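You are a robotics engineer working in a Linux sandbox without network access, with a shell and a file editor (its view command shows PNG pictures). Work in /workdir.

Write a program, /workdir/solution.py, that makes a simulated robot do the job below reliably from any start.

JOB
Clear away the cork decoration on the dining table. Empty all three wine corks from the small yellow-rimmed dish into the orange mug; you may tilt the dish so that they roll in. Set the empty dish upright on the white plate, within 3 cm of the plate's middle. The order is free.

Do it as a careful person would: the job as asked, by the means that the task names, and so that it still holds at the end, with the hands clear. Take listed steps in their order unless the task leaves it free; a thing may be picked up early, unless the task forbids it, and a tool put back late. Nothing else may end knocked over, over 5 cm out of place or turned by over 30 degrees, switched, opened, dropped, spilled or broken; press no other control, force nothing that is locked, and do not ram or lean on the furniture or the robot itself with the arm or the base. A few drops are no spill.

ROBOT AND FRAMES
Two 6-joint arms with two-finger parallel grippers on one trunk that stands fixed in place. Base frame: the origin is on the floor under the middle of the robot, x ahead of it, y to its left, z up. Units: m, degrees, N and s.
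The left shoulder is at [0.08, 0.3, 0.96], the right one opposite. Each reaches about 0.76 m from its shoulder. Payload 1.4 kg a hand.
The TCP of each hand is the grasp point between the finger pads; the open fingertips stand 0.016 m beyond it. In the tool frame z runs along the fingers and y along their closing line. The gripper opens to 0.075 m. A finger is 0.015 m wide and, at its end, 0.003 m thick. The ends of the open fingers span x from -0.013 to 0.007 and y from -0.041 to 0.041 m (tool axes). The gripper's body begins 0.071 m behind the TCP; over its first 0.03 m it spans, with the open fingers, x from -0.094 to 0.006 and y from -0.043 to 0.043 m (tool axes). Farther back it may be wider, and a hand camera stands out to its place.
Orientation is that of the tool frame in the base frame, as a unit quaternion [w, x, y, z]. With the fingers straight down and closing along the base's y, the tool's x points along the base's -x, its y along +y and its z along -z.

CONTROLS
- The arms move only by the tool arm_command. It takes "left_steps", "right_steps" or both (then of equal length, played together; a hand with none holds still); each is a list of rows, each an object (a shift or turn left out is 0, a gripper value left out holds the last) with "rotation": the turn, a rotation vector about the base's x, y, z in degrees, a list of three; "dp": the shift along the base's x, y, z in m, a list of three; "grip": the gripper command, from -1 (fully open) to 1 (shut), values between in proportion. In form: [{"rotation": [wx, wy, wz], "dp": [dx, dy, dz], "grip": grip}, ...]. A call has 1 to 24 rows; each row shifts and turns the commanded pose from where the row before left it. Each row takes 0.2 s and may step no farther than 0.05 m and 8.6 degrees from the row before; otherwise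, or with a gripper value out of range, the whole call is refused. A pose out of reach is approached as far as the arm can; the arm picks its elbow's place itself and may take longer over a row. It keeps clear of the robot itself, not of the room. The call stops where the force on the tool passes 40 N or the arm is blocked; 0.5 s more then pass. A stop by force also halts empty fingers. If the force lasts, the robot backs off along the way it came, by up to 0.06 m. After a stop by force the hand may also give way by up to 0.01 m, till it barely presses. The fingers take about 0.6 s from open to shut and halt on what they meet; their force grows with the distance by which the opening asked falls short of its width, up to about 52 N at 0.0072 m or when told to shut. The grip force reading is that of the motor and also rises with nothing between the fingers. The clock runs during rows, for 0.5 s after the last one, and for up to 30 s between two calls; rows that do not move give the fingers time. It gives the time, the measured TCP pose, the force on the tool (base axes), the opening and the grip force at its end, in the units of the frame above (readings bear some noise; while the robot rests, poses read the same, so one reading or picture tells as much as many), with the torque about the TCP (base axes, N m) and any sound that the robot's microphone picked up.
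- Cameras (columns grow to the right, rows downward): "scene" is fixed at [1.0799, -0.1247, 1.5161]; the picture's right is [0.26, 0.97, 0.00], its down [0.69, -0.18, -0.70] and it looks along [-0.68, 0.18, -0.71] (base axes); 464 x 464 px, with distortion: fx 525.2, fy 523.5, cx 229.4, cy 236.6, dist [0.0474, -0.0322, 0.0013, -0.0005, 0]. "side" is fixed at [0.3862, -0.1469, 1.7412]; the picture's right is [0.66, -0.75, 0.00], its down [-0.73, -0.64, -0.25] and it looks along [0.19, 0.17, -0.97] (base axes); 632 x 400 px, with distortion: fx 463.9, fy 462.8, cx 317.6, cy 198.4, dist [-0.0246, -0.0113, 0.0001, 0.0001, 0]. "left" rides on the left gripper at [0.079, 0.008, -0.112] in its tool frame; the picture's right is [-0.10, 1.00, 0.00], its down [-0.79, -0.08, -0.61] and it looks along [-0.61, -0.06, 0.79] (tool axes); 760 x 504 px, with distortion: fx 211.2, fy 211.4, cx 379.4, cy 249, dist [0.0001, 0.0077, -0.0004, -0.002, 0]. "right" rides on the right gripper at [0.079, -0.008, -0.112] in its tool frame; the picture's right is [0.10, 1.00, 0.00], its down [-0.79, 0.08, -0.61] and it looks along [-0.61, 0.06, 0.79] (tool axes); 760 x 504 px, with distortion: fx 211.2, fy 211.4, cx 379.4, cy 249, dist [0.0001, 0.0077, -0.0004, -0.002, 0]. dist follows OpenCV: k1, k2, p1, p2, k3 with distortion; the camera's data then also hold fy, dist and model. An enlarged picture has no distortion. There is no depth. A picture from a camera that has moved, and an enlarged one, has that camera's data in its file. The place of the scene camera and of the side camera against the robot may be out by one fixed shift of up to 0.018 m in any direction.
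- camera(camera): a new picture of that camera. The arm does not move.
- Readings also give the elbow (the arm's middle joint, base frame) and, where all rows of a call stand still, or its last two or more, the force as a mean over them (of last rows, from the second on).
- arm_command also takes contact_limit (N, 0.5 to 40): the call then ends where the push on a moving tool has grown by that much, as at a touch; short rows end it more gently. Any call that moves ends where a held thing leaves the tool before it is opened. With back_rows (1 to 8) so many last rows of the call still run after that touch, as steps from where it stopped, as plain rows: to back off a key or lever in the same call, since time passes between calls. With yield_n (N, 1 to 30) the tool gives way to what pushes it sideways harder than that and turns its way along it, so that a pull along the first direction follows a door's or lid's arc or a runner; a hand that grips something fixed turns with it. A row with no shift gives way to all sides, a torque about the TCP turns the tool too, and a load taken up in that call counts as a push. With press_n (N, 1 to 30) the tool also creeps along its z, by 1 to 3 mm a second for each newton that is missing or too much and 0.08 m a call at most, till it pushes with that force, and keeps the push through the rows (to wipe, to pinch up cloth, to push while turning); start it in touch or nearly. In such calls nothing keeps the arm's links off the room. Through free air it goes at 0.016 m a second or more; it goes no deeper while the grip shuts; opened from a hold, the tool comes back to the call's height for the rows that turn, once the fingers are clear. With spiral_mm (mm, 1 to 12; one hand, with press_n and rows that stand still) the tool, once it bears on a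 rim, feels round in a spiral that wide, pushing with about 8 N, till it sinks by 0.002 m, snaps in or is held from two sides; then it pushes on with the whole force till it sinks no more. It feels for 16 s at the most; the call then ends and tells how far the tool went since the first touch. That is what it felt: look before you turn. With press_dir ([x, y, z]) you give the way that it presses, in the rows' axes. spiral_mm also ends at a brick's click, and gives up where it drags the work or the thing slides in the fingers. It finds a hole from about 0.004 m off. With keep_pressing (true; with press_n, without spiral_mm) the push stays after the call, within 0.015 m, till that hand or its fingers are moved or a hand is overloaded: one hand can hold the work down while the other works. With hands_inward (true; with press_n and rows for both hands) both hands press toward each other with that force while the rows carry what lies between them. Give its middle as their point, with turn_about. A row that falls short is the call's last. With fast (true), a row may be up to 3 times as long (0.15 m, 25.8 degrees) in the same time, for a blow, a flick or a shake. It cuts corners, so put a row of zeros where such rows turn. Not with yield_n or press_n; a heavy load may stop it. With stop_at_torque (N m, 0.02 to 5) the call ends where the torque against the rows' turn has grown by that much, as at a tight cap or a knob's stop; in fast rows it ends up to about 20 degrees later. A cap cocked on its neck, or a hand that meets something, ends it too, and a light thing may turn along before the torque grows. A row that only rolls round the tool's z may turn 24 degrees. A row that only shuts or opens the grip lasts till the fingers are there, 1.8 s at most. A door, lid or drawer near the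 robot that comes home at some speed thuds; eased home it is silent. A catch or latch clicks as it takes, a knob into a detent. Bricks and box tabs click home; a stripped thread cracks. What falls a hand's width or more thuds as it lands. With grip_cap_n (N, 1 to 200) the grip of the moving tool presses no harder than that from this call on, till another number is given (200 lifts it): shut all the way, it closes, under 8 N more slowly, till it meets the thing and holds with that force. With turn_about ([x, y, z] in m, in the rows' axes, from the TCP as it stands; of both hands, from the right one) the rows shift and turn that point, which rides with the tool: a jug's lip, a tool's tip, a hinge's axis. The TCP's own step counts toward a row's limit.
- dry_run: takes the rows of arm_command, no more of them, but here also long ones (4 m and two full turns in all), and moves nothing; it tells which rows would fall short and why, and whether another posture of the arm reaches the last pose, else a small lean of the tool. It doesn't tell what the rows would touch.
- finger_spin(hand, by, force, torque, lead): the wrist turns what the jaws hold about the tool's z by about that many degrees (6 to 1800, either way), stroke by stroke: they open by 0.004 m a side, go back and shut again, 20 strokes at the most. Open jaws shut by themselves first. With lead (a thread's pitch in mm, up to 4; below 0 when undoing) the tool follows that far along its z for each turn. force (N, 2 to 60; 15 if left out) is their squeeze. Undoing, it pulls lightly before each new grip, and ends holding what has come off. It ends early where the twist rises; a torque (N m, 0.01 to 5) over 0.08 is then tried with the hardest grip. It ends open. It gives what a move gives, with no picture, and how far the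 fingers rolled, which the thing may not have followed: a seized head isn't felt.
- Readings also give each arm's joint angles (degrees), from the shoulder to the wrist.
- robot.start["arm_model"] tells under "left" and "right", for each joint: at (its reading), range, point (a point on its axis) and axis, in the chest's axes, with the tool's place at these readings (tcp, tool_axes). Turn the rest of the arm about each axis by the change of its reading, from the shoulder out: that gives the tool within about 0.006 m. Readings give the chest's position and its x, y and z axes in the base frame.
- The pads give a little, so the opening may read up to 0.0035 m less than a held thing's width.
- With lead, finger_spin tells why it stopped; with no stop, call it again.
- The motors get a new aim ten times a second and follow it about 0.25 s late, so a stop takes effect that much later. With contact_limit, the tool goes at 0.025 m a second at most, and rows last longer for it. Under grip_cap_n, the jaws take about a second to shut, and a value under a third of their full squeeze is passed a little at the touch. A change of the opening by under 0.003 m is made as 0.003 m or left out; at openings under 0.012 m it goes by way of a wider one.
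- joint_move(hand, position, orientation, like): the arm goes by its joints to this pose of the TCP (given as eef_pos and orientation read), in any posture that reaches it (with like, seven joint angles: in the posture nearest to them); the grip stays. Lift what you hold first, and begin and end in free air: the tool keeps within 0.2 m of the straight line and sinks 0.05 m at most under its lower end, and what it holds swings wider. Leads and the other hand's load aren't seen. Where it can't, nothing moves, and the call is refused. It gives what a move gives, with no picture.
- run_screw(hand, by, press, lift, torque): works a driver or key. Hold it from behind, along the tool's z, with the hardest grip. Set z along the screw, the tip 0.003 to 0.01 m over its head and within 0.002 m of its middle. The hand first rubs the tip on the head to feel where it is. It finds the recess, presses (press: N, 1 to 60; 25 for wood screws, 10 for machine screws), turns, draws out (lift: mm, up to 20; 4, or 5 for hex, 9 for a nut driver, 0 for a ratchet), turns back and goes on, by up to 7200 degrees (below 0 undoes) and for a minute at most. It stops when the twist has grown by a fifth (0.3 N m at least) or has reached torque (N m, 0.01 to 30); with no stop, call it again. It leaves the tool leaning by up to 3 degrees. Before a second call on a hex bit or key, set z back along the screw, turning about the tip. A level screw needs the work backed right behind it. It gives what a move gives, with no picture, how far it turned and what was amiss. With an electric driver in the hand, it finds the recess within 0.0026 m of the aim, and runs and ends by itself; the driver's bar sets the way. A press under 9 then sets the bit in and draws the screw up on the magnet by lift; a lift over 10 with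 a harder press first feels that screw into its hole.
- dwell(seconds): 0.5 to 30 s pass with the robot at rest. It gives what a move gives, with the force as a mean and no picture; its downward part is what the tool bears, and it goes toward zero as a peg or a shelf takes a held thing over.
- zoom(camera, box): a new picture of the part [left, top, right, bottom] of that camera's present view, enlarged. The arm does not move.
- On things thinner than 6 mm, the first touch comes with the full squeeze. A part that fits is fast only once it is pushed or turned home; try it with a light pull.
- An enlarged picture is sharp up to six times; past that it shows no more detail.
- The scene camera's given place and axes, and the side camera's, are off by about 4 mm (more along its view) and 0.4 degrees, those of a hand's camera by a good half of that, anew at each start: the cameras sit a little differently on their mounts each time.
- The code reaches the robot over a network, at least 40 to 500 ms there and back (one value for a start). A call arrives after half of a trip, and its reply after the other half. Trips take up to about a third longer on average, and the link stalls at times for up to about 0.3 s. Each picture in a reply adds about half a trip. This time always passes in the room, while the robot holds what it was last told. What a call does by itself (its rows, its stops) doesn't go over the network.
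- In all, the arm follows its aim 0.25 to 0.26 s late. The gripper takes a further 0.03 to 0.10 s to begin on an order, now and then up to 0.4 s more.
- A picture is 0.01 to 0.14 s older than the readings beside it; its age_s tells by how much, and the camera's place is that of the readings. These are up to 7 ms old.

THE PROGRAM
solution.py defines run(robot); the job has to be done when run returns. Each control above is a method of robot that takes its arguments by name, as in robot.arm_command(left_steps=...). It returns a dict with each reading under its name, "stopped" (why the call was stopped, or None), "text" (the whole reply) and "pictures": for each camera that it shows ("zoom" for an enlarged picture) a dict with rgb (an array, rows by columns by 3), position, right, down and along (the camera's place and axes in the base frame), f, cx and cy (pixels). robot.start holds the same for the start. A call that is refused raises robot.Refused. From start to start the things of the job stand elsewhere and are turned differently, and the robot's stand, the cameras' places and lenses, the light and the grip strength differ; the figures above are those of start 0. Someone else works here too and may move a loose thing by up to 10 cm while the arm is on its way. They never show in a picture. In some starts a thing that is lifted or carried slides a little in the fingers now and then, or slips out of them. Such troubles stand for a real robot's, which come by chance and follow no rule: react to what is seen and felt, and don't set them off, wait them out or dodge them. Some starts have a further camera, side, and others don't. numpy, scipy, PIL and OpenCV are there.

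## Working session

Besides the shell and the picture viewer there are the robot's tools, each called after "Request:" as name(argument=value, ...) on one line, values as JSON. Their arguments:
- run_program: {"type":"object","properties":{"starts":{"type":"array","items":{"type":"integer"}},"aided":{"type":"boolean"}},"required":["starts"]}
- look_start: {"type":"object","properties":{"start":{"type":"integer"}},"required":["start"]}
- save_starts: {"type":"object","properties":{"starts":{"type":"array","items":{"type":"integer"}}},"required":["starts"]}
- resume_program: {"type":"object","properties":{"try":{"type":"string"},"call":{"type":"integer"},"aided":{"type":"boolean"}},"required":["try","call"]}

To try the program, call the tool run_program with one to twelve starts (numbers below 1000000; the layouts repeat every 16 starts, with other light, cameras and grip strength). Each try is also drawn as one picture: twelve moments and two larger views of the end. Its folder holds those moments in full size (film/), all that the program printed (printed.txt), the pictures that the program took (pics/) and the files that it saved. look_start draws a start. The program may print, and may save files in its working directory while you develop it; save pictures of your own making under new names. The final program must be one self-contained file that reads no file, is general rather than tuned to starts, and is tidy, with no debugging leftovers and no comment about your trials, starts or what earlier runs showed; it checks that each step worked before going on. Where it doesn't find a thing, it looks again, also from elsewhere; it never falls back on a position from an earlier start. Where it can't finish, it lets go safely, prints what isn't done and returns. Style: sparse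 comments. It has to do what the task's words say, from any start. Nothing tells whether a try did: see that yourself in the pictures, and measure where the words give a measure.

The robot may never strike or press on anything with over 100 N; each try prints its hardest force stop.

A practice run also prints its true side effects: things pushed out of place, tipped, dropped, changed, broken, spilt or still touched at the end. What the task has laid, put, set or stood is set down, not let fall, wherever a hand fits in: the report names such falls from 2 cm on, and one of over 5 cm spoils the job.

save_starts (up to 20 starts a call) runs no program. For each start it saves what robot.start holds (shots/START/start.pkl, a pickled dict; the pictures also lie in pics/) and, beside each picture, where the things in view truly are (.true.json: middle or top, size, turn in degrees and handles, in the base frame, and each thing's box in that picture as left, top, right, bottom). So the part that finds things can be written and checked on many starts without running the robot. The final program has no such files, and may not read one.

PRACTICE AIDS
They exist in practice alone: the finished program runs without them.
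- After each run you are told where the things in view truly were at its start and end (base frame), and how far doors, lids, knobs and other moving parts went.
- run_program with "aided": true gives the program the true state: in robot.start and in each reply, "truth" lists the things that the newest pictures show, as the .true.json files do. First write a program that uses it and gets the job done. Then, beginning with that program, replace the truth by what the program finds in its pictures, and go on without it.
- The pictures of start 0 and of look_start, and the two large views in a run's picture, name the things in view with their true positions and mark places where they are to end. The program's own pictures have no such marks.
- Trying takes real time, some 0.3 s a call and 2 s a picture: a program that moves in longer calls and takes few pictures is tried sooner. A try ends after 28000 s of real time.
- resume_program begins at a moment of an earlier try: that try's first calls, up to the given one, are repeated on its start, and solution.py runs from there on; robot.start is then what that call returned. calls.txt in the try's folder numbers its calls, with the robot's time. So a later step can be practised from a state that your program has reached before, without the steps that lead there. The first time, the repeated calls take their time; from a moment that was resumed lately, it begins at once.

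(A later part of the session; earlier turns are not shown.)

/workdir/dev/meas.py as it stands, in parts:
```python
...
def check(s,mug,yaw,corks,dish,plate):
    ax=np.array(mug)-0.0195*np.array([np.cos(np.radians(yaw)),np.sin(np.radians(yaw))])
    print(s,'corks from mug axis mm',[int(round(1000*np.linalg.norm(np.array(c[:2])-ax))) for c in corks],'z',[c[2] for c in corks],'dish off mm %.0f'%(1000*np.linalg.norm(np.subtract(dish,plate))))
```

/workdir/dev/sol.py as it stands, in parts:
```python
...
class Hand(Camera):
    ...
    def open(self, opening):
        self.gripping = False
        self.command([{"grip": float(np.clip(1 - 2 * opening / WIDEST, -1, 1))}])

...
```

Request:
run_program(starts=[540004,550005,560006,570007,580008,590009,600010,610011,620012,630013,640014,650015], aided=false)

```text
start 540004: the program ran to its end; ended at 221 s after 202 calls; force stops 0; side effects: none; picture: runs/030_start540004/film.png
truly, at the start (base frame, m): wine cork middle [0.475, 0.06, 0.768], turned 43.0 degrees; mug middle [0.404, -0.047, 0.795], turned 126.0 degrees; wine cork middle [0.498, 0.039, 0.786], turned 53.0 degrees; wine cork middle [0.496, 0.071, 0.772], turned 43.0 degrees; small dish middle [0.481, 0.056, 0.765], turned 45.0 degrees; side plate middle [0.642, 0.229, 0.762], turned 148.0 degrees; tumbler middle [0.449, 0.258, 0.8], turned 45.0 degrees; spoon middle [0.385, 0.372, 0.752], turned -135.0 degrees
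truly, at the end (base frame, m): wine cork middle [0.404, -0.072, 0.786], turned 43.0 degrees; mug middle [0.404, -0.047, 0.795], turned 126.0 degrees; wine cork middle [0.409, -0.06, 0.767], turned 61.0 degrees; wine cork middle [0.422, -0.05, 0.784], turned 51.0 degrees; small dish middle [0.643, 0.23, 0.77], turned 50.0 degrees; side plate middle [0.642, 0.229, 0.762], turned 148.0 degrees; tumbler middle [0.449, 0.258, 0.8], turned 45.0 degrees; spoon middle [0.385, 0.372, 0.752], turned -135.0 degrees; dinner plate middle [0.502, 0.488, 0.762], turned 45.0 degrees
truly, parts that move: nutcracker lever turns from 0 (shut) to 60 (open) degrees: 0.1 at the start, 0.1 to 0.1 on the way, 0.1 at the end

start 550005: the program ran to its end; ended at 336 s after 252 calls; force stops 0; side effects: none; picture: runs/030_start550005/film.png
truly, at the start (base frame, m): wine cork middle [0.475, 0.131, 0.768], turned 43.0 degrees; mug middle [0.436, -0.011, 0.795], turned -83.0 degrees; wine cork middle [0.498, 0.11, 0.786], turned 53.0 degrees; wine cork middle [0.496, 0.142, 0.772], turned 43.0 degrees; small dish middle [0.481, 0.127, 0.765], turned 45.0 degrees; side plate middle [0.656, 0.305, 0.762], turned 122.0 degrees; tumbler middle [0.449, 0.329, 0.8], turned 45.0 degrees; spoon middle [0.385, 0.443, 0.752], turned -135.0 degrees
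truly, at the end (base frame, m): wine cork middle [0.421, 0.008, 0.787], turned -4.0 degrees; mug middle [0.436, -0.011, 0.795], turned -83.0 degrees; wine cork middle [0.431, 0.016, 0.767], turned 30.0 degrees; wine cork middle [0.449, 0.003, 0.788], turned -12.0 degrees; small dish middle [0.661, 0.306, 0.77], turned 67.0 degrees; side plate middle [0.656, 0.305, 0.762], turned 122.0 degrees; tumbler middle [0.449, 0.329, 0.8], turned 45.0 degrees; spoon middle [0.385, 0.443, 0.752], turned -135.0 degrees
truly, parts that move: nutcracker lever turns from 0 (shut) to 60 (open) degrees: 0.1 at the start, 0.1 to 0.1 on the way, 0.1 at the end
Setback: the dish has slipped out

start 560006: the program ran to its end; ended at 255 s after 262 calls; force stops 0; side effects: none; picture: runs/030_start560006/film.png
truly, at the start (base frame, m): wine cork middle [0.545, -0.01, 0.768], turned 43.0 degrees; mug middle [0.622, -0.184, 0.795], turned 79.0 degrees; wine cork middle [0.569, -0.031, 0.786], turned 53.0 degrees; wine cork middle [0.567, 0.0, 0.772], turned 43.0 degrees; small dish middle [0.552, -0.014, 0.765], turned 45.0 degrees; side plate middle [0.709, 0.152, 0.762], turned 146.0 degrees; tumbler middle [0.52, 0.187, 0.8], turned 45.0 degrees; spoon middle [0.455, 0.301, 0.752], turned -135.0 degrees
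truly, at the end (base frame, m): wine cork middle [0.605, -0.208, 0.79], turned 28.0 degrees; mug middle [0.622, -0.184, 0.795], turned 79.0 degrees; wine cork middle [0.627, -0.203, 0.767], turned -77.0 degrees; wine cork middle [0.626, -0.191, 0.788], turned 18.0 degrees; small dish middle [0.714, 0.155, 0.77], turned 52.0 degrees; side plate middle [0.709, 0.152, 0.762], turned 146.0 degrees; tumbler middle [0.52, 0.187, 0.8], turned 45.0 degrees; spoon middle [0.455, 0.301, 0.752], turned -135.0 degrees; dinner plate middle [0.573, 0.417, 0.762], turned 45.0 degrees
truly, parts that move: nutcracker lever turns from 0 (shut) to 60 (open) degrees: 0.1 at the start, 0.1 to 0.1 on the way, 0.1 at the end

start 570007: the program ran to its end; ended at 261 s after 264 calls; force stops 0; side effects: none; picture: runs/030_start570007/film.png
truly, at the start (base frame, m): wine cork middle [0.51, 0.096, 0.768], turned 43.0 degrees; mug middle [0.487, -0.044, 0.795], turned -55.0 degrees; wine cork middle [0.533, 0.075, 0.786], turned 53.0 degrees; wine cork middle [0.531, 0.106, 0.772], turned 43.0 degrees; small dish middle [0.516, 0.092, 0.765], turned 45.0 degrees; side plate middle [0.652, 0.253, 0.762], turned 134.0 degrees; tumbler middle [0.484, 0.293, 0.8], turned 45.0 degrees; spoon middle [0.42, 0.407, 0.752], turned -135.0 degrees
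truly, at the end (base frame, m): wine cork middle [0.472, -0.041, 0.767], turned 71.0 degrees; mug middle [0.487, -0.044, 0.795], turned -55.0 degrees; wine cork middle [0.478, -0.014, 0.767], turned 84.0 degrees; wine cork middle [0.473, -0.027, 0.786], turned 68.0 degrees; small dish middle [0.654, 0.254, 0.77], turned 38.0 degrees; side plate middle [0.652, 0.253, 0.762], turned 134.0 degrees; tumbler middle [0.484, 0.293, 0.8], turned 45.0 degrees; spoon middle [0.42, 0.407, 0.752], turned -135.0 degrees; dinner plate middle [0.537, 0.523, 0.762], turned 45.0 degrees
truly, parts that move: nutcracker lever turns from 0 (shut) to 60 (open) degrees: 0.1 at the start, 0.1 to 0.1 on the way, 0.1 at the end

start 580008: the program ran to its end; ended at 256 s after 244 calls; force stops 0; side effects: none; picture: runs/030_start580008/film.png
truly, at the start (base frame, m): wine cork middle [0.439, 0.096, 0.768], turned 43.0 degrees; mug middle [0.511, -0.06, 0.795], turned 126.0 degrees; wine cork middle [0.463, 0.075, 0.786], turned 53.0 degrees; wine cork middle [0.461, 0.106, 0.772], turned 43.0 degrees; small dish middle [0.446, 0.092, 0.765], turned 45.0 degrees; side plate middle [0.594, 0.221, 0.762], turned -49.0 degrees; tumbler middle [0.414, 0.293, 0.8], turned 45.0 degrees; spoon middle [0.349, 0.407, 0.752], turned -135.0 degrees
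truly, at the end (base frame, m): wine cork middle [0.525, -0.066, 0.782], turned -113.0 degrees; mug middle [0.511, -0.06, 0.795], turned 126.0 degrees; wine cork middle [0.533, -0.085, 0.767], turned -43.0 degrees; wine cork middle [0.503, -0.065, 0.777], turned 66.0 degrees; small dish middle [0.597, 0.221, 0.77], turned 37.0 degrees; side plate middle [0.594, 0.221, 0.762], turned -49.0 degrees; tumbler middle [0.414, 0.293, 0.8], turned 45.0 degrees; spoon middle [0.349, 0.407, 0.752], turned -135.0 degrees; dinner plate middle [0.467, 0.523, 0.762], turned 45.0 degrees; nutcracker lever middle [0.809, 0.139, 0.925], turned to 0.1 degrees (shut 0.0, open 60.0)
truly, parts that move: nutcracker lever turns from 0 (shut) to 60 (open) degrees: 0.1 at the start, 0.1 to 0.1 on the way, 0.1 at the end
Setback: the dish has moved

start 590009: the program ran to its end; ended at 303 s after 216 calls; force stops 0; side effects: none; picture: runs/030_start590009/film.png
truly, at the start (base frame, m): wine cork middle [0.51, 0.025, 0.768], turned 43.0 degrees; mug middle [0.574, -0.179, 0.795], turned 54.0 degrees; wine cork middle [0.533, 0.004, 0.786], turned 53.0 degrees; wine cork middle [0.531, 0.036, 0.772], turned 43.0 degrees; small dish middle [0.516, 0.021, 0.765], turned 45.0 degrees; side plate middle [0.636, 0.133, 0.762], turned 143.0 degrees; tumbler middle [0.484, 0.223, 0.8], turned 45.0 degrees; spoon middle [0.42, 0.337, 0.752], turned -135.0 degrees
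truly, at the end (base frame, m): wine cork middle [0.57, -0.185, 0.79], turned 76.0 degrees; mug middle [0.574, -0.179, 0.795], turned 54.0 degrees; wine cork middle [0.556, -0.211, 0.777], turned 5.0 degrees; wine cork middle [0.574, -0.195, 0.767], turned 30.0 degrees; small dish middle [0.637, 0.133, 0.77], turned 44.0 degrees; side plate middle [0.636, 0.133, 0.762], turned 143.0 degrees; tumbler middle [0.484, 0.223, 0.8], turned 45.0 degrees; spoon middle [0.42, 0.337, 0.752], turned -135.0 degrees; dinner plate middle [0.537, 0.453, 0.762], turned 45.0 degrees
truly, parts that move: nutcracker lever turns from 0 (shut) to 60 (open) degrees: 0.1 at the start, 0.1 to 0.1 on the way, 0.1 at the end

start 600010: the program ran to its end; ended at 323 s after 259 calls; force stops 0; side effects: none; picture: runs/030_start600010/film.png
truly, at the start (base frame, m): wine cork middle [0.51, 0.025, 0.768], turned 43.0 degrees; mug middle [0.587, -0.156, 0.795], turned 136.0 degrees; wine cork middle [0.533, 0.004, 0.786], turned 53.0 degrees; wine cork middle [0.531, 0.036, 0.772], turned 43.0 degrees; small dish middle [0.516, 0.021, 0.765], turned 45.0 degrees; side plate middle [0.675, 0.202, 0.762], turned -137.0 degrees; tumbler middle [0.484, 0.223, 0.8], turned 45.0 degrees; spoon middle [0.42, 0.337, 0.752], turned -135.0 degrees
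truly, at the end (base frame, m): wine cork middle [0.596, -0.179, 0.809], turned 26.0 degrees; mug middle [0.587, -0.156, 0.795], turned 136.0 degrees; wine cork middle [0.604, -0.164, 0.777], turned 48.0 degrees; small dish middle [0.677, 0.199, 0.77], turned 58.0 degrees; side plate middle [0.675, 0.202, 0.762], turned -137.0 degrees; tumbler middle [0.484, 0.223, 0.8], turned 45.0 degrees; spoon middle [0.42, 0.337, 0.752], turned -135.0 degrees; dinner plate middle [0.537, 0.453, 0.762], turned 45.0 degrees
truly, parts that move: nutcracker lever turns from 0 (shut) to 60 (open) degrees: 0.1 at the start, 0.1 to 0.1 on the way, 0.1 at the end

start 610011: the program ran to its end; ended at 268 s after 265 calls; force stops 0; side effects: none; picture: runs/030_start610011/film.png
truly, at the start (base frame, m): wine cork middle [0.475, 0.061, 0.768], turned 43.0 degrees; mug middle [0.583, -0.121, 0.795], turned 86.0 degrees; wine cork middle [0.498, 0.039, 0.786], turned 53.0 degrees; wine cork middle [0.496, 0.071, 0.772], turned 43.0 degrees; small dish middle [0.481, 0.057, 0.765], turned 45.0 degrees; side plate middle [0.59, 0.17, 0.762], turned -43.0 degrees; tumbler middle [0.449, 0.258, 0.8], turned 45.0 degrees; spoon middle [0.385, 0.372, 0.752], turned -135.0 degrees
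truly, at the end (base frame, m): wine cork middle [0.603, -0.141, 0.777], turned 31.0 degrees; mug middle [0.583, -0.121, 0.795], turned 87.0 degrees; wine cork middle [0.583, -0.153, 0.777], turned -1.0 degrees; wine cork middle [0.572, -0.131, 0.767], turned -40.0 degrees; small dish middle [0.591, 0.172, 0.77], turned 52.0 degrees; side plate middle [0.59, 0.17, 0.762], turned -43.0 degrees; tumbler middle [0.449, 0.258, 0.8], turned 45.0 degrees; spoon middle [0.385, 0.372, 0.752], turned -135.0 degrees; dinner plate middle [0.502, 0.488, 0.762], turned 45.0 degrees
truly, parts that move: nutcracker lever turns from 0 (shut) to 60 (open) degrees: 0.1 at the start, 0.1 to 0.1 on the way, 0.1 at the end

start 620012: the program ran to its end; ended at 312 s after 211 calls; force stops 0; side effects: none; picture: runs/030_start620012/film.png
truly, at the start (base frame, m): wine cork middle [0.475, 0.061, 0.768], turned 43.0 degrees; mug middle [0.535, -0.073, 0.795], turned 139.0 degrees; wine cork middle [0.498, 0.039, 0.786], turned 53.0 degrees; wine cork middle [0.496, 0.071, 0.772], turned 43.0 degrees; small dish middle [0.481, 0.057, 0.765], turned 45.0 degrees; side plate middle [0.583, 0.177, 0.762], turned -42.0 degrees; tumbler middle [0.449, 0.258, 0.8], turned 45.0 degrees; spoon middle [0.385, 0.372, 0.752], turned -135.0 degrees
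truly, at the end (base frame, m): wine cork middle [0.546, -0.071, 0.777], turned -100.0 degrees; mug middle [0.535, -0.073, 0.795], turned 139.0 degrees; wine cork middle [0.544, -0.104, 0.777], turned 18.0 degrees; wine cork middle [0.567, -0.08, 0.777], turned 36.0 degrees; small dish middle [0.584, 0.178, 0.77], turned 34.0 degrees; side plate middle [0.583, 0.177, 0.762], turned -42.0 degrees; tumbler middle [0.449, 0.258, 0.8], turned 45.0 degrees; spoon middle [0.385, 0.372, 0.752], turned -135.0 degrees; dinner plate middle [0.502, 0.488, 0.762], turned 45.0 degrees
truly, parts that move: nutcracker lever turns from 0 (shut) to 60 (open) degrees: 0.1 at the start, 0.1 to 0.1 on the way, 0.1 at the end

start 630013: the program ran to its end; ended at 205 s after 207 calls; force stops 0; side effects: none; picture: runs/030_start630013/film.png
truly, at the start (base frame, m): wine cork middle [0.475, 0.061, 0.768], turned 43.0 degrees; mug middle [0.564, -0.156, 0.795], turned -126.0 degrees; wine cork middle [0.498, 0.039, 0.786], turned 53.0 degrees; wine cork middle [0.496, 0.071, 0.772], turned 43.0 degrees; small dish middle [0.481, 0.057, 0.765], turned 45.0 degrees; side plate middle [0.619, 0.163, 0.762], turned 137.0 degrees; tumbler middle [0.449, 0.258, 0.8], turned 45.0 degrees; spoon middle [0.385, 0.372, 0.752], turned -135.0 degrees
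truly, at the end (base frame, m): wine cork middle [0.554, -0.146, 0.819], turned 8.0 degrees; mug middle [0.564, -0.156, 0.795], turned -126.0 degrees; wine cork middle [0.563, -0.145, 0.777], turned -37.0 degrees; wine cork middle [0.586, -0.142, 0.768], turned 7.0 degrees; small dish middle [0.621, 0.164, 0.77], turned 40.0 degrees; side plate middle [0.619, 0.163, 0.762], turned 137.0 degrees; tumbler middle [0.449, 0.258, 0.8], turned 45.0 degrees; spoon middle [0.385, 0.372, 0.752], turned -135.0 degrees; dinner plate middle [0.502, 0.488, 0.762], turned 45.0 degrees
truly, parts that move: nutcracker lever turns from 0 (shut) to 60 (open) degrees: 0.1 at the start, 0.1 to 0.1 on the way, 0.1 at the end

start 640014: the program ran to its end; ended at 298 s after 209 calls; force stops 0; side effects: none; picture: runs/030_start640014/film.png
truly, at the start (base frame, m): wine cork middle [0.475, 0.061, 0.768], turned 43.0 degrees; mug middle [0.542, -0.113, 0.795], turned -101.0 degrees; wine cork middle [0.498, 0.039, 0.786], turned 53.0 degrees; wine cork middle [0.496, 0.071, 0.772], turned 43.0 degrees; small dish middle [0.481, 0.057, 0.765], turned 45.0 degrees; side plate middle [0.655, 0.248, 0.762], turned -57.0 degrees; tumbler middle [0.449, 0.258, 0.8], turned 45.0 degrees; spoon middle [0.385, 0.372, 0.752], turned -135.0 degrees
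truly, at the end (base frame, m): wine cork middle [0.535, -0.099, 0.79], turned 22.0 degrees; mug middle [0.542, -0.113, 0.795], turned -101.0 degrees; wine cork middle [0.537, -0.1, 0.767], turned 55.0 degrees; wine cork middle [0.553, -0.084, 0.767], turned 55.0 degrees; small dish middle [0.657, 0.249, 0.77], turned 42.0 degrees; side plate middle [0.655, 0.248, 0.762], turned -57.0 degrees; tumbler middle [0.449, 0.258, 0.8], turned 45.0 degrees; spoon middle [0.385, 0.372, 0.752], turned -135.0 degrees; dinner plate middle [0.502, 0.488, 0.762], turned 45.0 degrees
truly, parts that move: nutcracker lever turns from 0 (shut) to 60 (open) degrees: 0.1 at the start, 0.1 to 0.1 on the way, 0.1 at the end

start 650015: the program ran to its end; ended at 222 s after 207 calls; force stops 0; side effects: none; picture: runs/030_start650015/film.png
truly, at the start (base frame, m): wine cork middle [0.439, 0.096, 0.768], turned 43.0 degrees; mug middle [0.551, -0.109, 0.795], turned 175.0 degrees; wine cork middle [0.463, 0.075, 0.786], turned 53.0 degrees; wine cork middle [0.461, 0.106, 0.772], turned 43.0 degrees; small dish middle [0.446, 0.092, 0.765], turned 45.0 degrees; side plate middle [0.566, 0.225, 0.762], turned -34.0 degrees; tumbler middle [0.414, 0.293, 0.8], turned 45.0 degrees; spoon middle [0.349, 0.407, 0.752], turned -135.0 degrees; dinner plate middle [0.467, 0.523, 0.762], turned 45.0 degrees
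truly, at the end (base frame, m): wine cork middle [0.556, -0.107, 0.786], turned -6.0 degrees; mug middle [0.551, -0.109, 0.795], turned 175.0 degrees; wine cork middle [0.571, -0.105, 0.767], turned -25.0 degrees; wine cork middle [0.584, -0.114, 0.784], turned -20.0 degrees; small dish middle [0.568, 0.225, 0.77], turned 35.0 degrees; side plate middle [0.566, 0.225, 0.762], turned -34.0 degrees; tumbler middle [0.414, 0.293, 0.8], turned 45.0 degrees; spoon middle [0.349, 0.407, 0.752], turned -135.0 degrees; dinner plate middle [0.467, 0.523, 0.762], turned 45.0 degrees; nutcracker lever middle [0.809, 0.139, 0.925], turned to 0.1 degrees (shut 0.0, open 60.0)
truly, parts that move: nutcracker lever turns from 0 (shut) to 60 (open) degrees: 0.1 at the start, 0.1 to 0.1 on the way, 0.1 at the end
```

```bash
cd /workdir; cmp solution.py dev/final.py && echo same; cat dev/meas.py; cat dev/mugsheet.py; ls runs/030_start600010; cat runs/030_start550005/printed.txt runs/030_start580008/printed.txt
```

```text
same
import numpy as np
def check(s,mug,yaw,corks,dish,plate):
    ax=np.array(mug)-0.0195*np.array([np.cos(np.radians(yaw)),np.sin(np.radians(yaw))])
    print(s,'corks from mug axis mm',[int(round(1000*np.linalg.norm(np.array(c[:2])-ax))) for c in corks],'z',[c[2] for c in corks],'dish off mm %.0f'%(1000*np.linalg.norm(np.subtract(dish,plate))))
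import sys,glob,os,json,cv2,numpy as np
sys.path.insert(0,'/workdir'); from tools import sheet
from PIL import Image
ims=[]
for run in sys.argv[1:]:
    P=sorted(glob.glob(f'/workdir/runs/{run}/pics/*.png')); kinds=[os.path.basename(p)[4:-4] for p in P]
    hand=lambda k: k in('left','right')
    idx=[i for i in range(4,len(P)-4) if hand(kinds[i]) and kinds[i-1]=='side' and kinds[i-2]=='scene' and hand(kinds[i-3]) and hand(kinds[i-4]) and kinds[i+1]=='scene']
    row=[]
    for i in idx[-3:]:
        for j in (i-3,):
            im=np.array(Image.open(P[j]).convert('RGB'))[90:310,270:490]; im=cv2.resize(im,(330,330),interpolation=cv2.INTER_CUBIC)
            cv2.putText(im,run[4:]+' '+os.path.basename(P[j])[:3],(3,16),0,0.55,(0,0,255),2); row.append(im)
    p=[p for p,k in zip(P,kinds) if k=='side'][-1]; im=np.array(Image.open(p).convert('RGB'))
    f=im.astype(float); m=((f[...,0]>170)&(f[...,2]<0.33*f[...,0])&(f[...,1]<0.62*f[...,0])).astype(np.uint8)
    s=cv2.boxFilter(m.astype(np.float32),-1,(45,45)); y,x=np.unravel_index(s.argmax(),s.shape)
    row=(row+[np.zeros((330,330,3),np.uint8)]*3)[:3]+[cv2.resize(cv2.getRectSubPix(im,(110,110),(float(x),float(y))),(330,330),interpolation=cv2.INTER_CUBIC)]
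    ims+=row
sheet(ims,4,'/workdir/pics/a.png',(330,330))
calls.txt
film
film.png
pics
printed.txt
solution.py
Setback: the dish has slipped out
Setback: the dish has moved
```

View /workdir/runs/030_start600010/film.png

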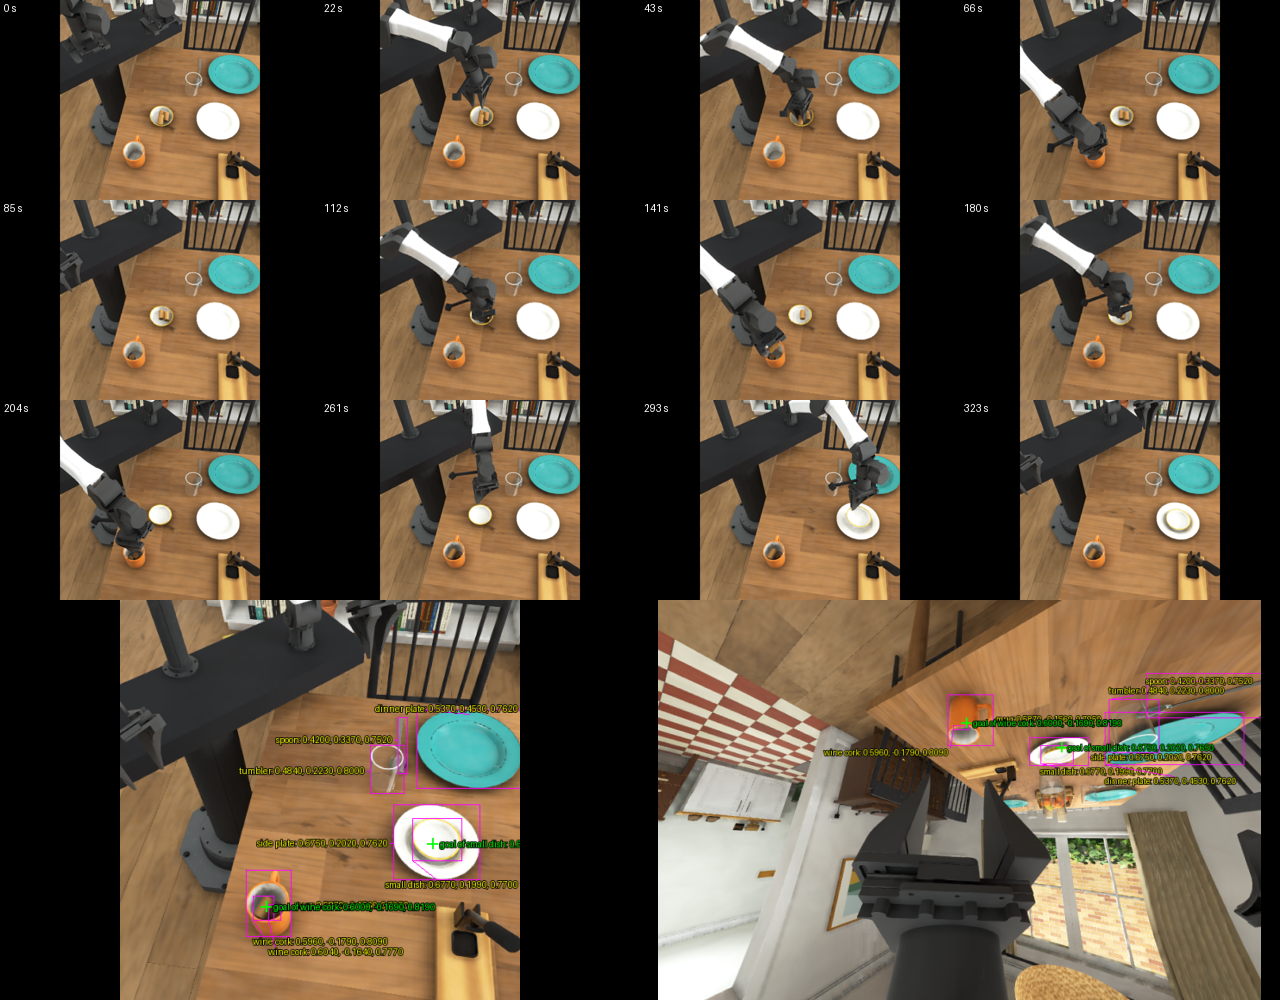

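```bash
cd /workdir/dev && python3 - <<'E'
from meas import check
check(540004,(.404,-.047),126,[(.404,-.072,.786),(.409,-.06,.767),(.422,-.05,.784)],(.643,.23),(.642,.229))
check(550005,(.436,-.011),-83,[(.421,.008,.787),(.431,.016,.767),(.449,.003,.788)],(.661,.306),(.656,.305))
check(560006,(.622,-.184),79,[(.605,-.208,.79),(.627,-.203,.767),(.626,-.191,.788)],(.714,.155),(.709,.152))
check(570007,(.487,-.044),-55,[(.472,-.041,.767),(.478,-.014,.767),(.473,-.027,.786)],(.654,.254),(.652,.253))
check(580008,(.511,-.06),126,[(.525,-.066,.782),(.533,-.085,.767),(.503,-.065,.777)],(.597,.221),(.594,.221))
check(590009,(.574,-.179),54,[(.57,-.185,.79),(.556,-.211,.777),(.574,-.195,.767)],(.637,.133),(.636,.133))
check(600010,(.587,-.156),136,[(.596,-.179,.809),(.604,-.164,.777)],(.677,.199),(.675,.202))
check(610011,(.583,-.121),87,[(.603,-.141,.777),(.583,-.153,.777),(.572,-.131,.767)],(.591,.172),(.59,.17))
check(620012,(.535,-.073),139,[(.546,-.071,.777),(.544,-.104,.777),(.567,-.08,.777)],(.584,.178),(.583,.177))
check(630013,(.564,-.156),-126,[(.554,-.146,.819),(.563,-.145,.777),(.586,-.142,.768)],(.621,.164),(.619,.163))
check(640014,(.542,-.113),-101,[(.535,-.099,.79),(.537,-.1,.767),(.553,-.084,.767)],(.657,.249),(.655,.248))
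check(650015,(.551,-.109),175,[(.556,-.107,.786),(.571,-.105,.767),(.584,-.114,.784)],(.568,.225),(.566,.225))
E
cd /workdir; python3 dev/mugsheet.py 030_start600010; ls pics/a.png; grep -n -i "stop\|left the tool" runs/030_start550005/calls.txt | head; tail -5 runs/030_start550005/calls.txt
```

```text
540004 corks from mug axis mm [15, 7, 14] z [0.786, 0.767, 0.784] dish off mm 1
550005 corks from mug axis mm [13, 8, 16] z [0.787, 0.767, 0.788] dish off mm 5
560006 corks from mug axis mm [14, 9, 14] z [0.79, 0.767, 0.788] dish off mm 6
570007 corks from mug axis mm [14, 14, 3] z [0.767, 0.767, 0.786] dish off mm 2
580008 corks from mug axis mm [10, 14, 22] z [0.782, 0.767, 0.777] dish off mm 3
590009 corks from mug axis mm [12, 17, 11] z [0.79, 0.777, 0.767] dish off mm 1
600010 corks from mug axis mm [11, 6] z [0.809, 0.777] dish off mm 4
610011 corks from mug axis mm [21, 13, 14] z [0.777, 0.777, 0.767] dish off mm 2
620012 corks from mug axis mm [15, 19, 18] z [0.777, 0.777, 0.777] dish off mm 1
630013 corks from mug axis mm [22, 13, 11] z [0.819, 0.777, 0.768] dish off mm 2
640014 corks from mug axis mm [12, 11, 12] z [0.79, 0.767, 0.767] dish off mm 2
650015 corks from mug axis mm [15, 6, 14] z [0.786, 0.767, 0.784] dish off mm 2
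pics/a.png
248 333.7 s camera
249 334.3 s zoom
250 334.9 s zoom
251 335.5 s zoom
252 336.1 s zoom
```

View /workdir/runs/030_start550005/film.png

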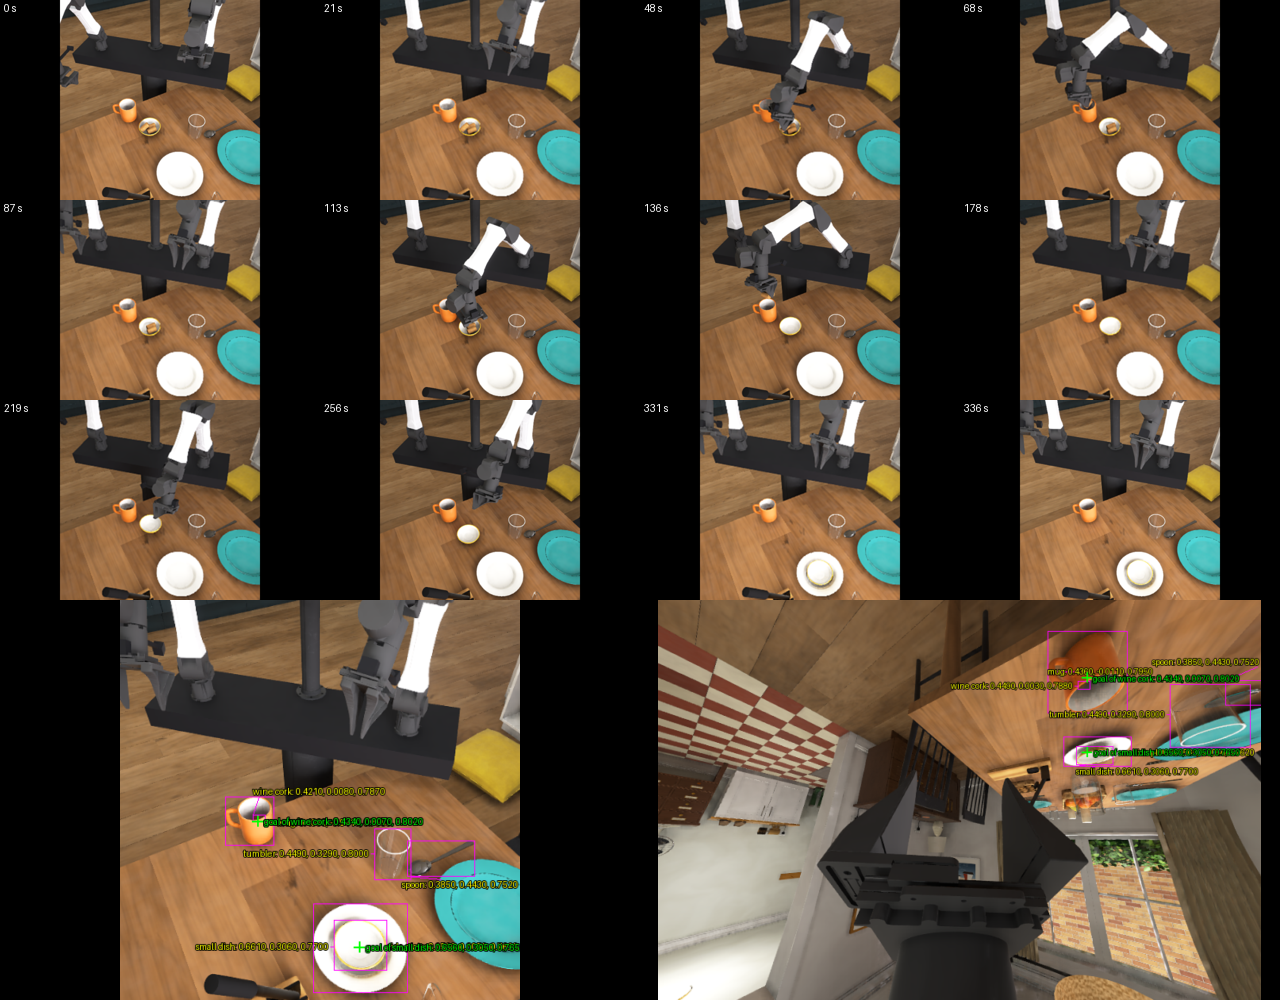

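View /workdir/runs/030_start580008/film.png

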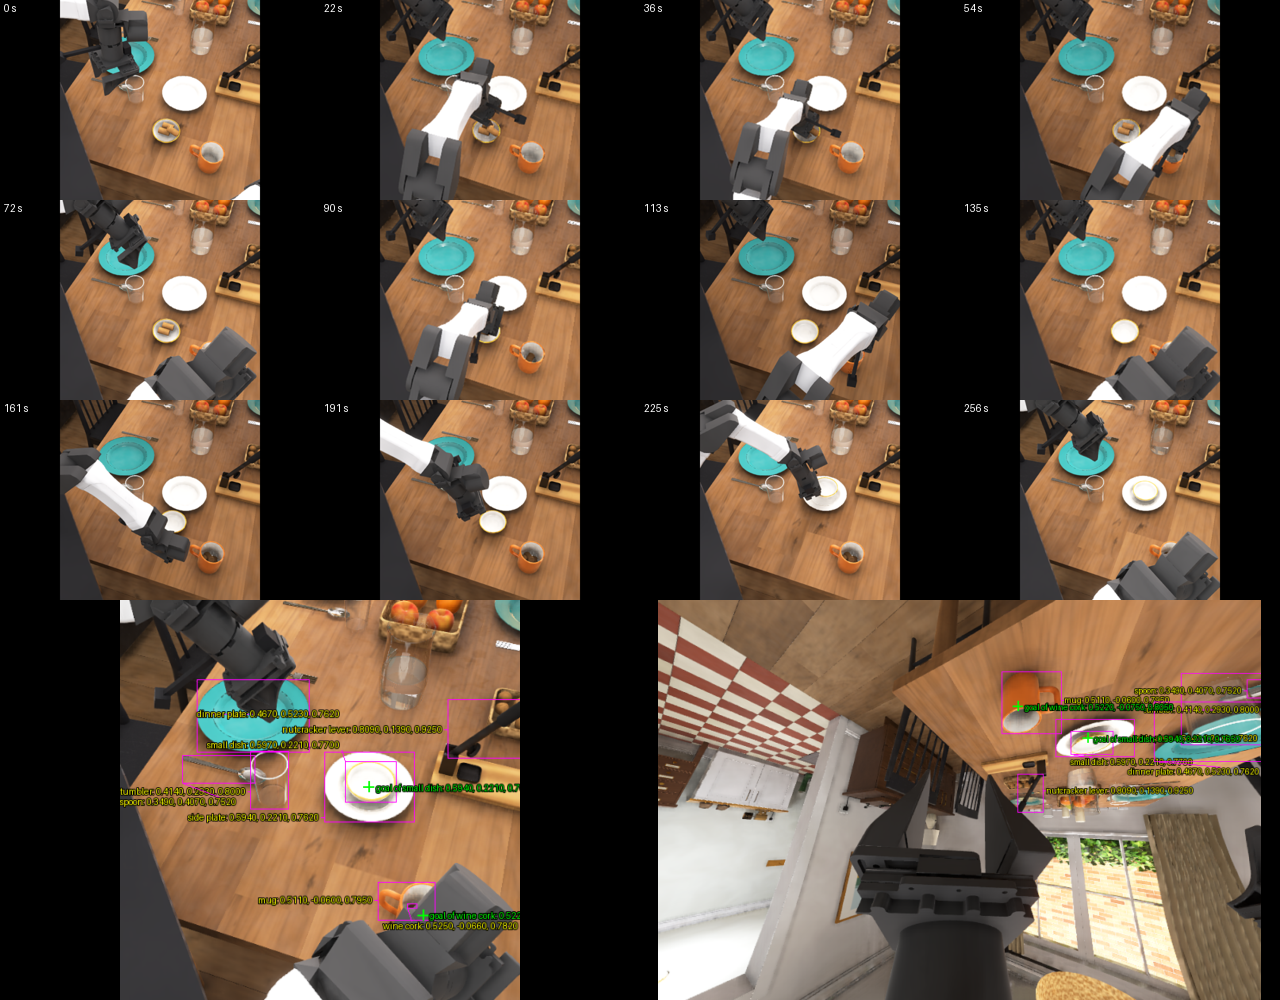

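View /workdir/pics/a.png

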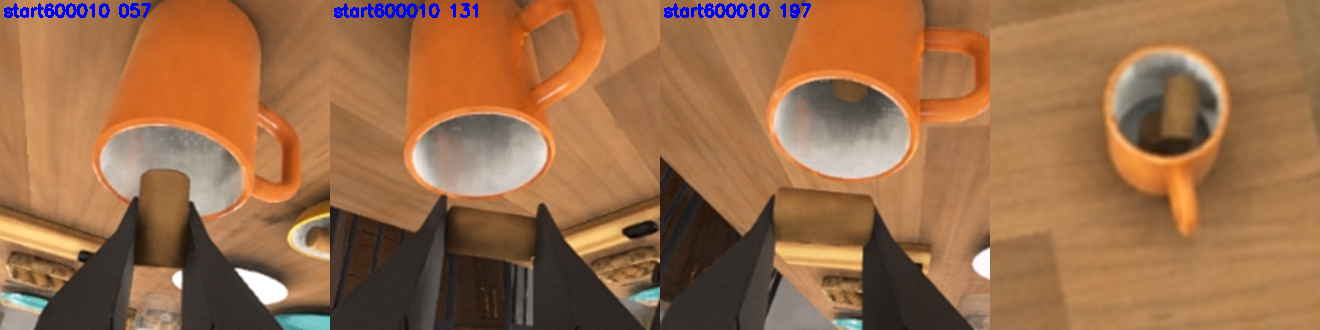

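```bash
cd /workdir; awk '$2>130 && $2<175' runs/030_start580008/calls.txt; ls runs/030_start580008/pics | grep png | tr '\n' ' '
```

```text
127 131.3 s arm_command
128 132.3 s arm_command
129 135.4 s arm_command
130 137.4 s arm_command
131 137.5 s camera
132 137.7 s zoom
133 137.9 s zoom
134 138.1 s camera
135 138.3 s zoom
136 138.5 s camera
137 138.8 s camera
138 139.0 s zoom
139 139.2 s zoom
140 139.4 s zoom
141 139.6 s zoom
142 148.9 s arm_command
143 150.2 s arm_command
144 153.3 s arm_command
145 153.4 s camera
146 153.6 s camera
147 153.9 s camera
148 156.2 s arm_command
149 157.9 s arm_command
150 159.1 s arm_command
151 160.1 s arm_command
152 161.1 s arm_command
153 161.2 s camera
154 161.4 s zoom
155 162.9 s arm_command
156 164.3 s arm_command
157 165.6 s arm_command
158 166.6 s arm_command
159 167.6 s arm_command
160 168.4 s arm_command
161 170.0 s arm_command
162 172.2 s arm_command
000_left.png 000_right.png 000_scene.png 000_side.png 005_scene.png 006_zoom.png 007_zoom.png 008_zoom.png 009_zoom.png 010_zoom.png 011_side.png 012_zoom.png 013_right.png 014_left.png 015_zoom.png 016_zoom.png 017_zoom.png 018_zoom.png 024_scene.png 025_side.png 026_right.png 034_scene.png 035_side.png 036_right.png 051_scene.png 052_side.png 053_right.png 062_right.png 069_scene.png 070_side.png 071_right.png 078_scene.png 079_zoom.png 080_side.png 081_right.png 082_left.png 083_zoom.png 084_zoom.png 085_zoom.png 086_zoom.png 092_scene.png 093_side.png 094_right.png 102_scene.png 103_side.png 104_right.png 122_scene.png 123_side.png 124_right.png 133_right.png 140_scene.png 141_side.png 142_right.png 150_scene.png 151_zoom.png 152_zoom.png 153_side.png 154_zoom.png 155_right.png 156_left.png 157_zoom.png 158_zoom.png 159_zoom.png 160_zoom.png 165_scene.png 166_side.png 167_left.png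 173_scene.png 174_zoom.png 185_scene.png 186_zoom.png 187_zoom.png 188_side.png 189_zoom.png 190_right.png 191_left.png 192_zoom.png 193_zoom.png 194_zoom.png 195_zoom.png 200_scene.png 201_side.png 202_left.png 208_scene.png 209_side.png 210_left.png 225_left.png 234_scene.png 235_side.png 236_left.png 242_left.png 249_left.png 261_scene.png 262_zoom.png 263_zoom.png 264_side.png 265_right.png 266_left.png 267_zoom.png 268_zoom.png 269_zoom.png 270_zoom.png 
```

```bash
cd /workdir; python3 - <<'E'
from PIL import Image
d='runs/030_start580008/pics/'
ims=[Image.open(d+n).convert('RGB') for n in ('150_scene.png','165_scene.png','173_scene.png','185_scene.png')]
W=Image.new('RGB',(4*400,400))
for i,im in enumerate(ims): W.paste(im.resize((400,400)),(400*i,0))
W.save('pics/b.png')
E
```

```text
(no output)
```

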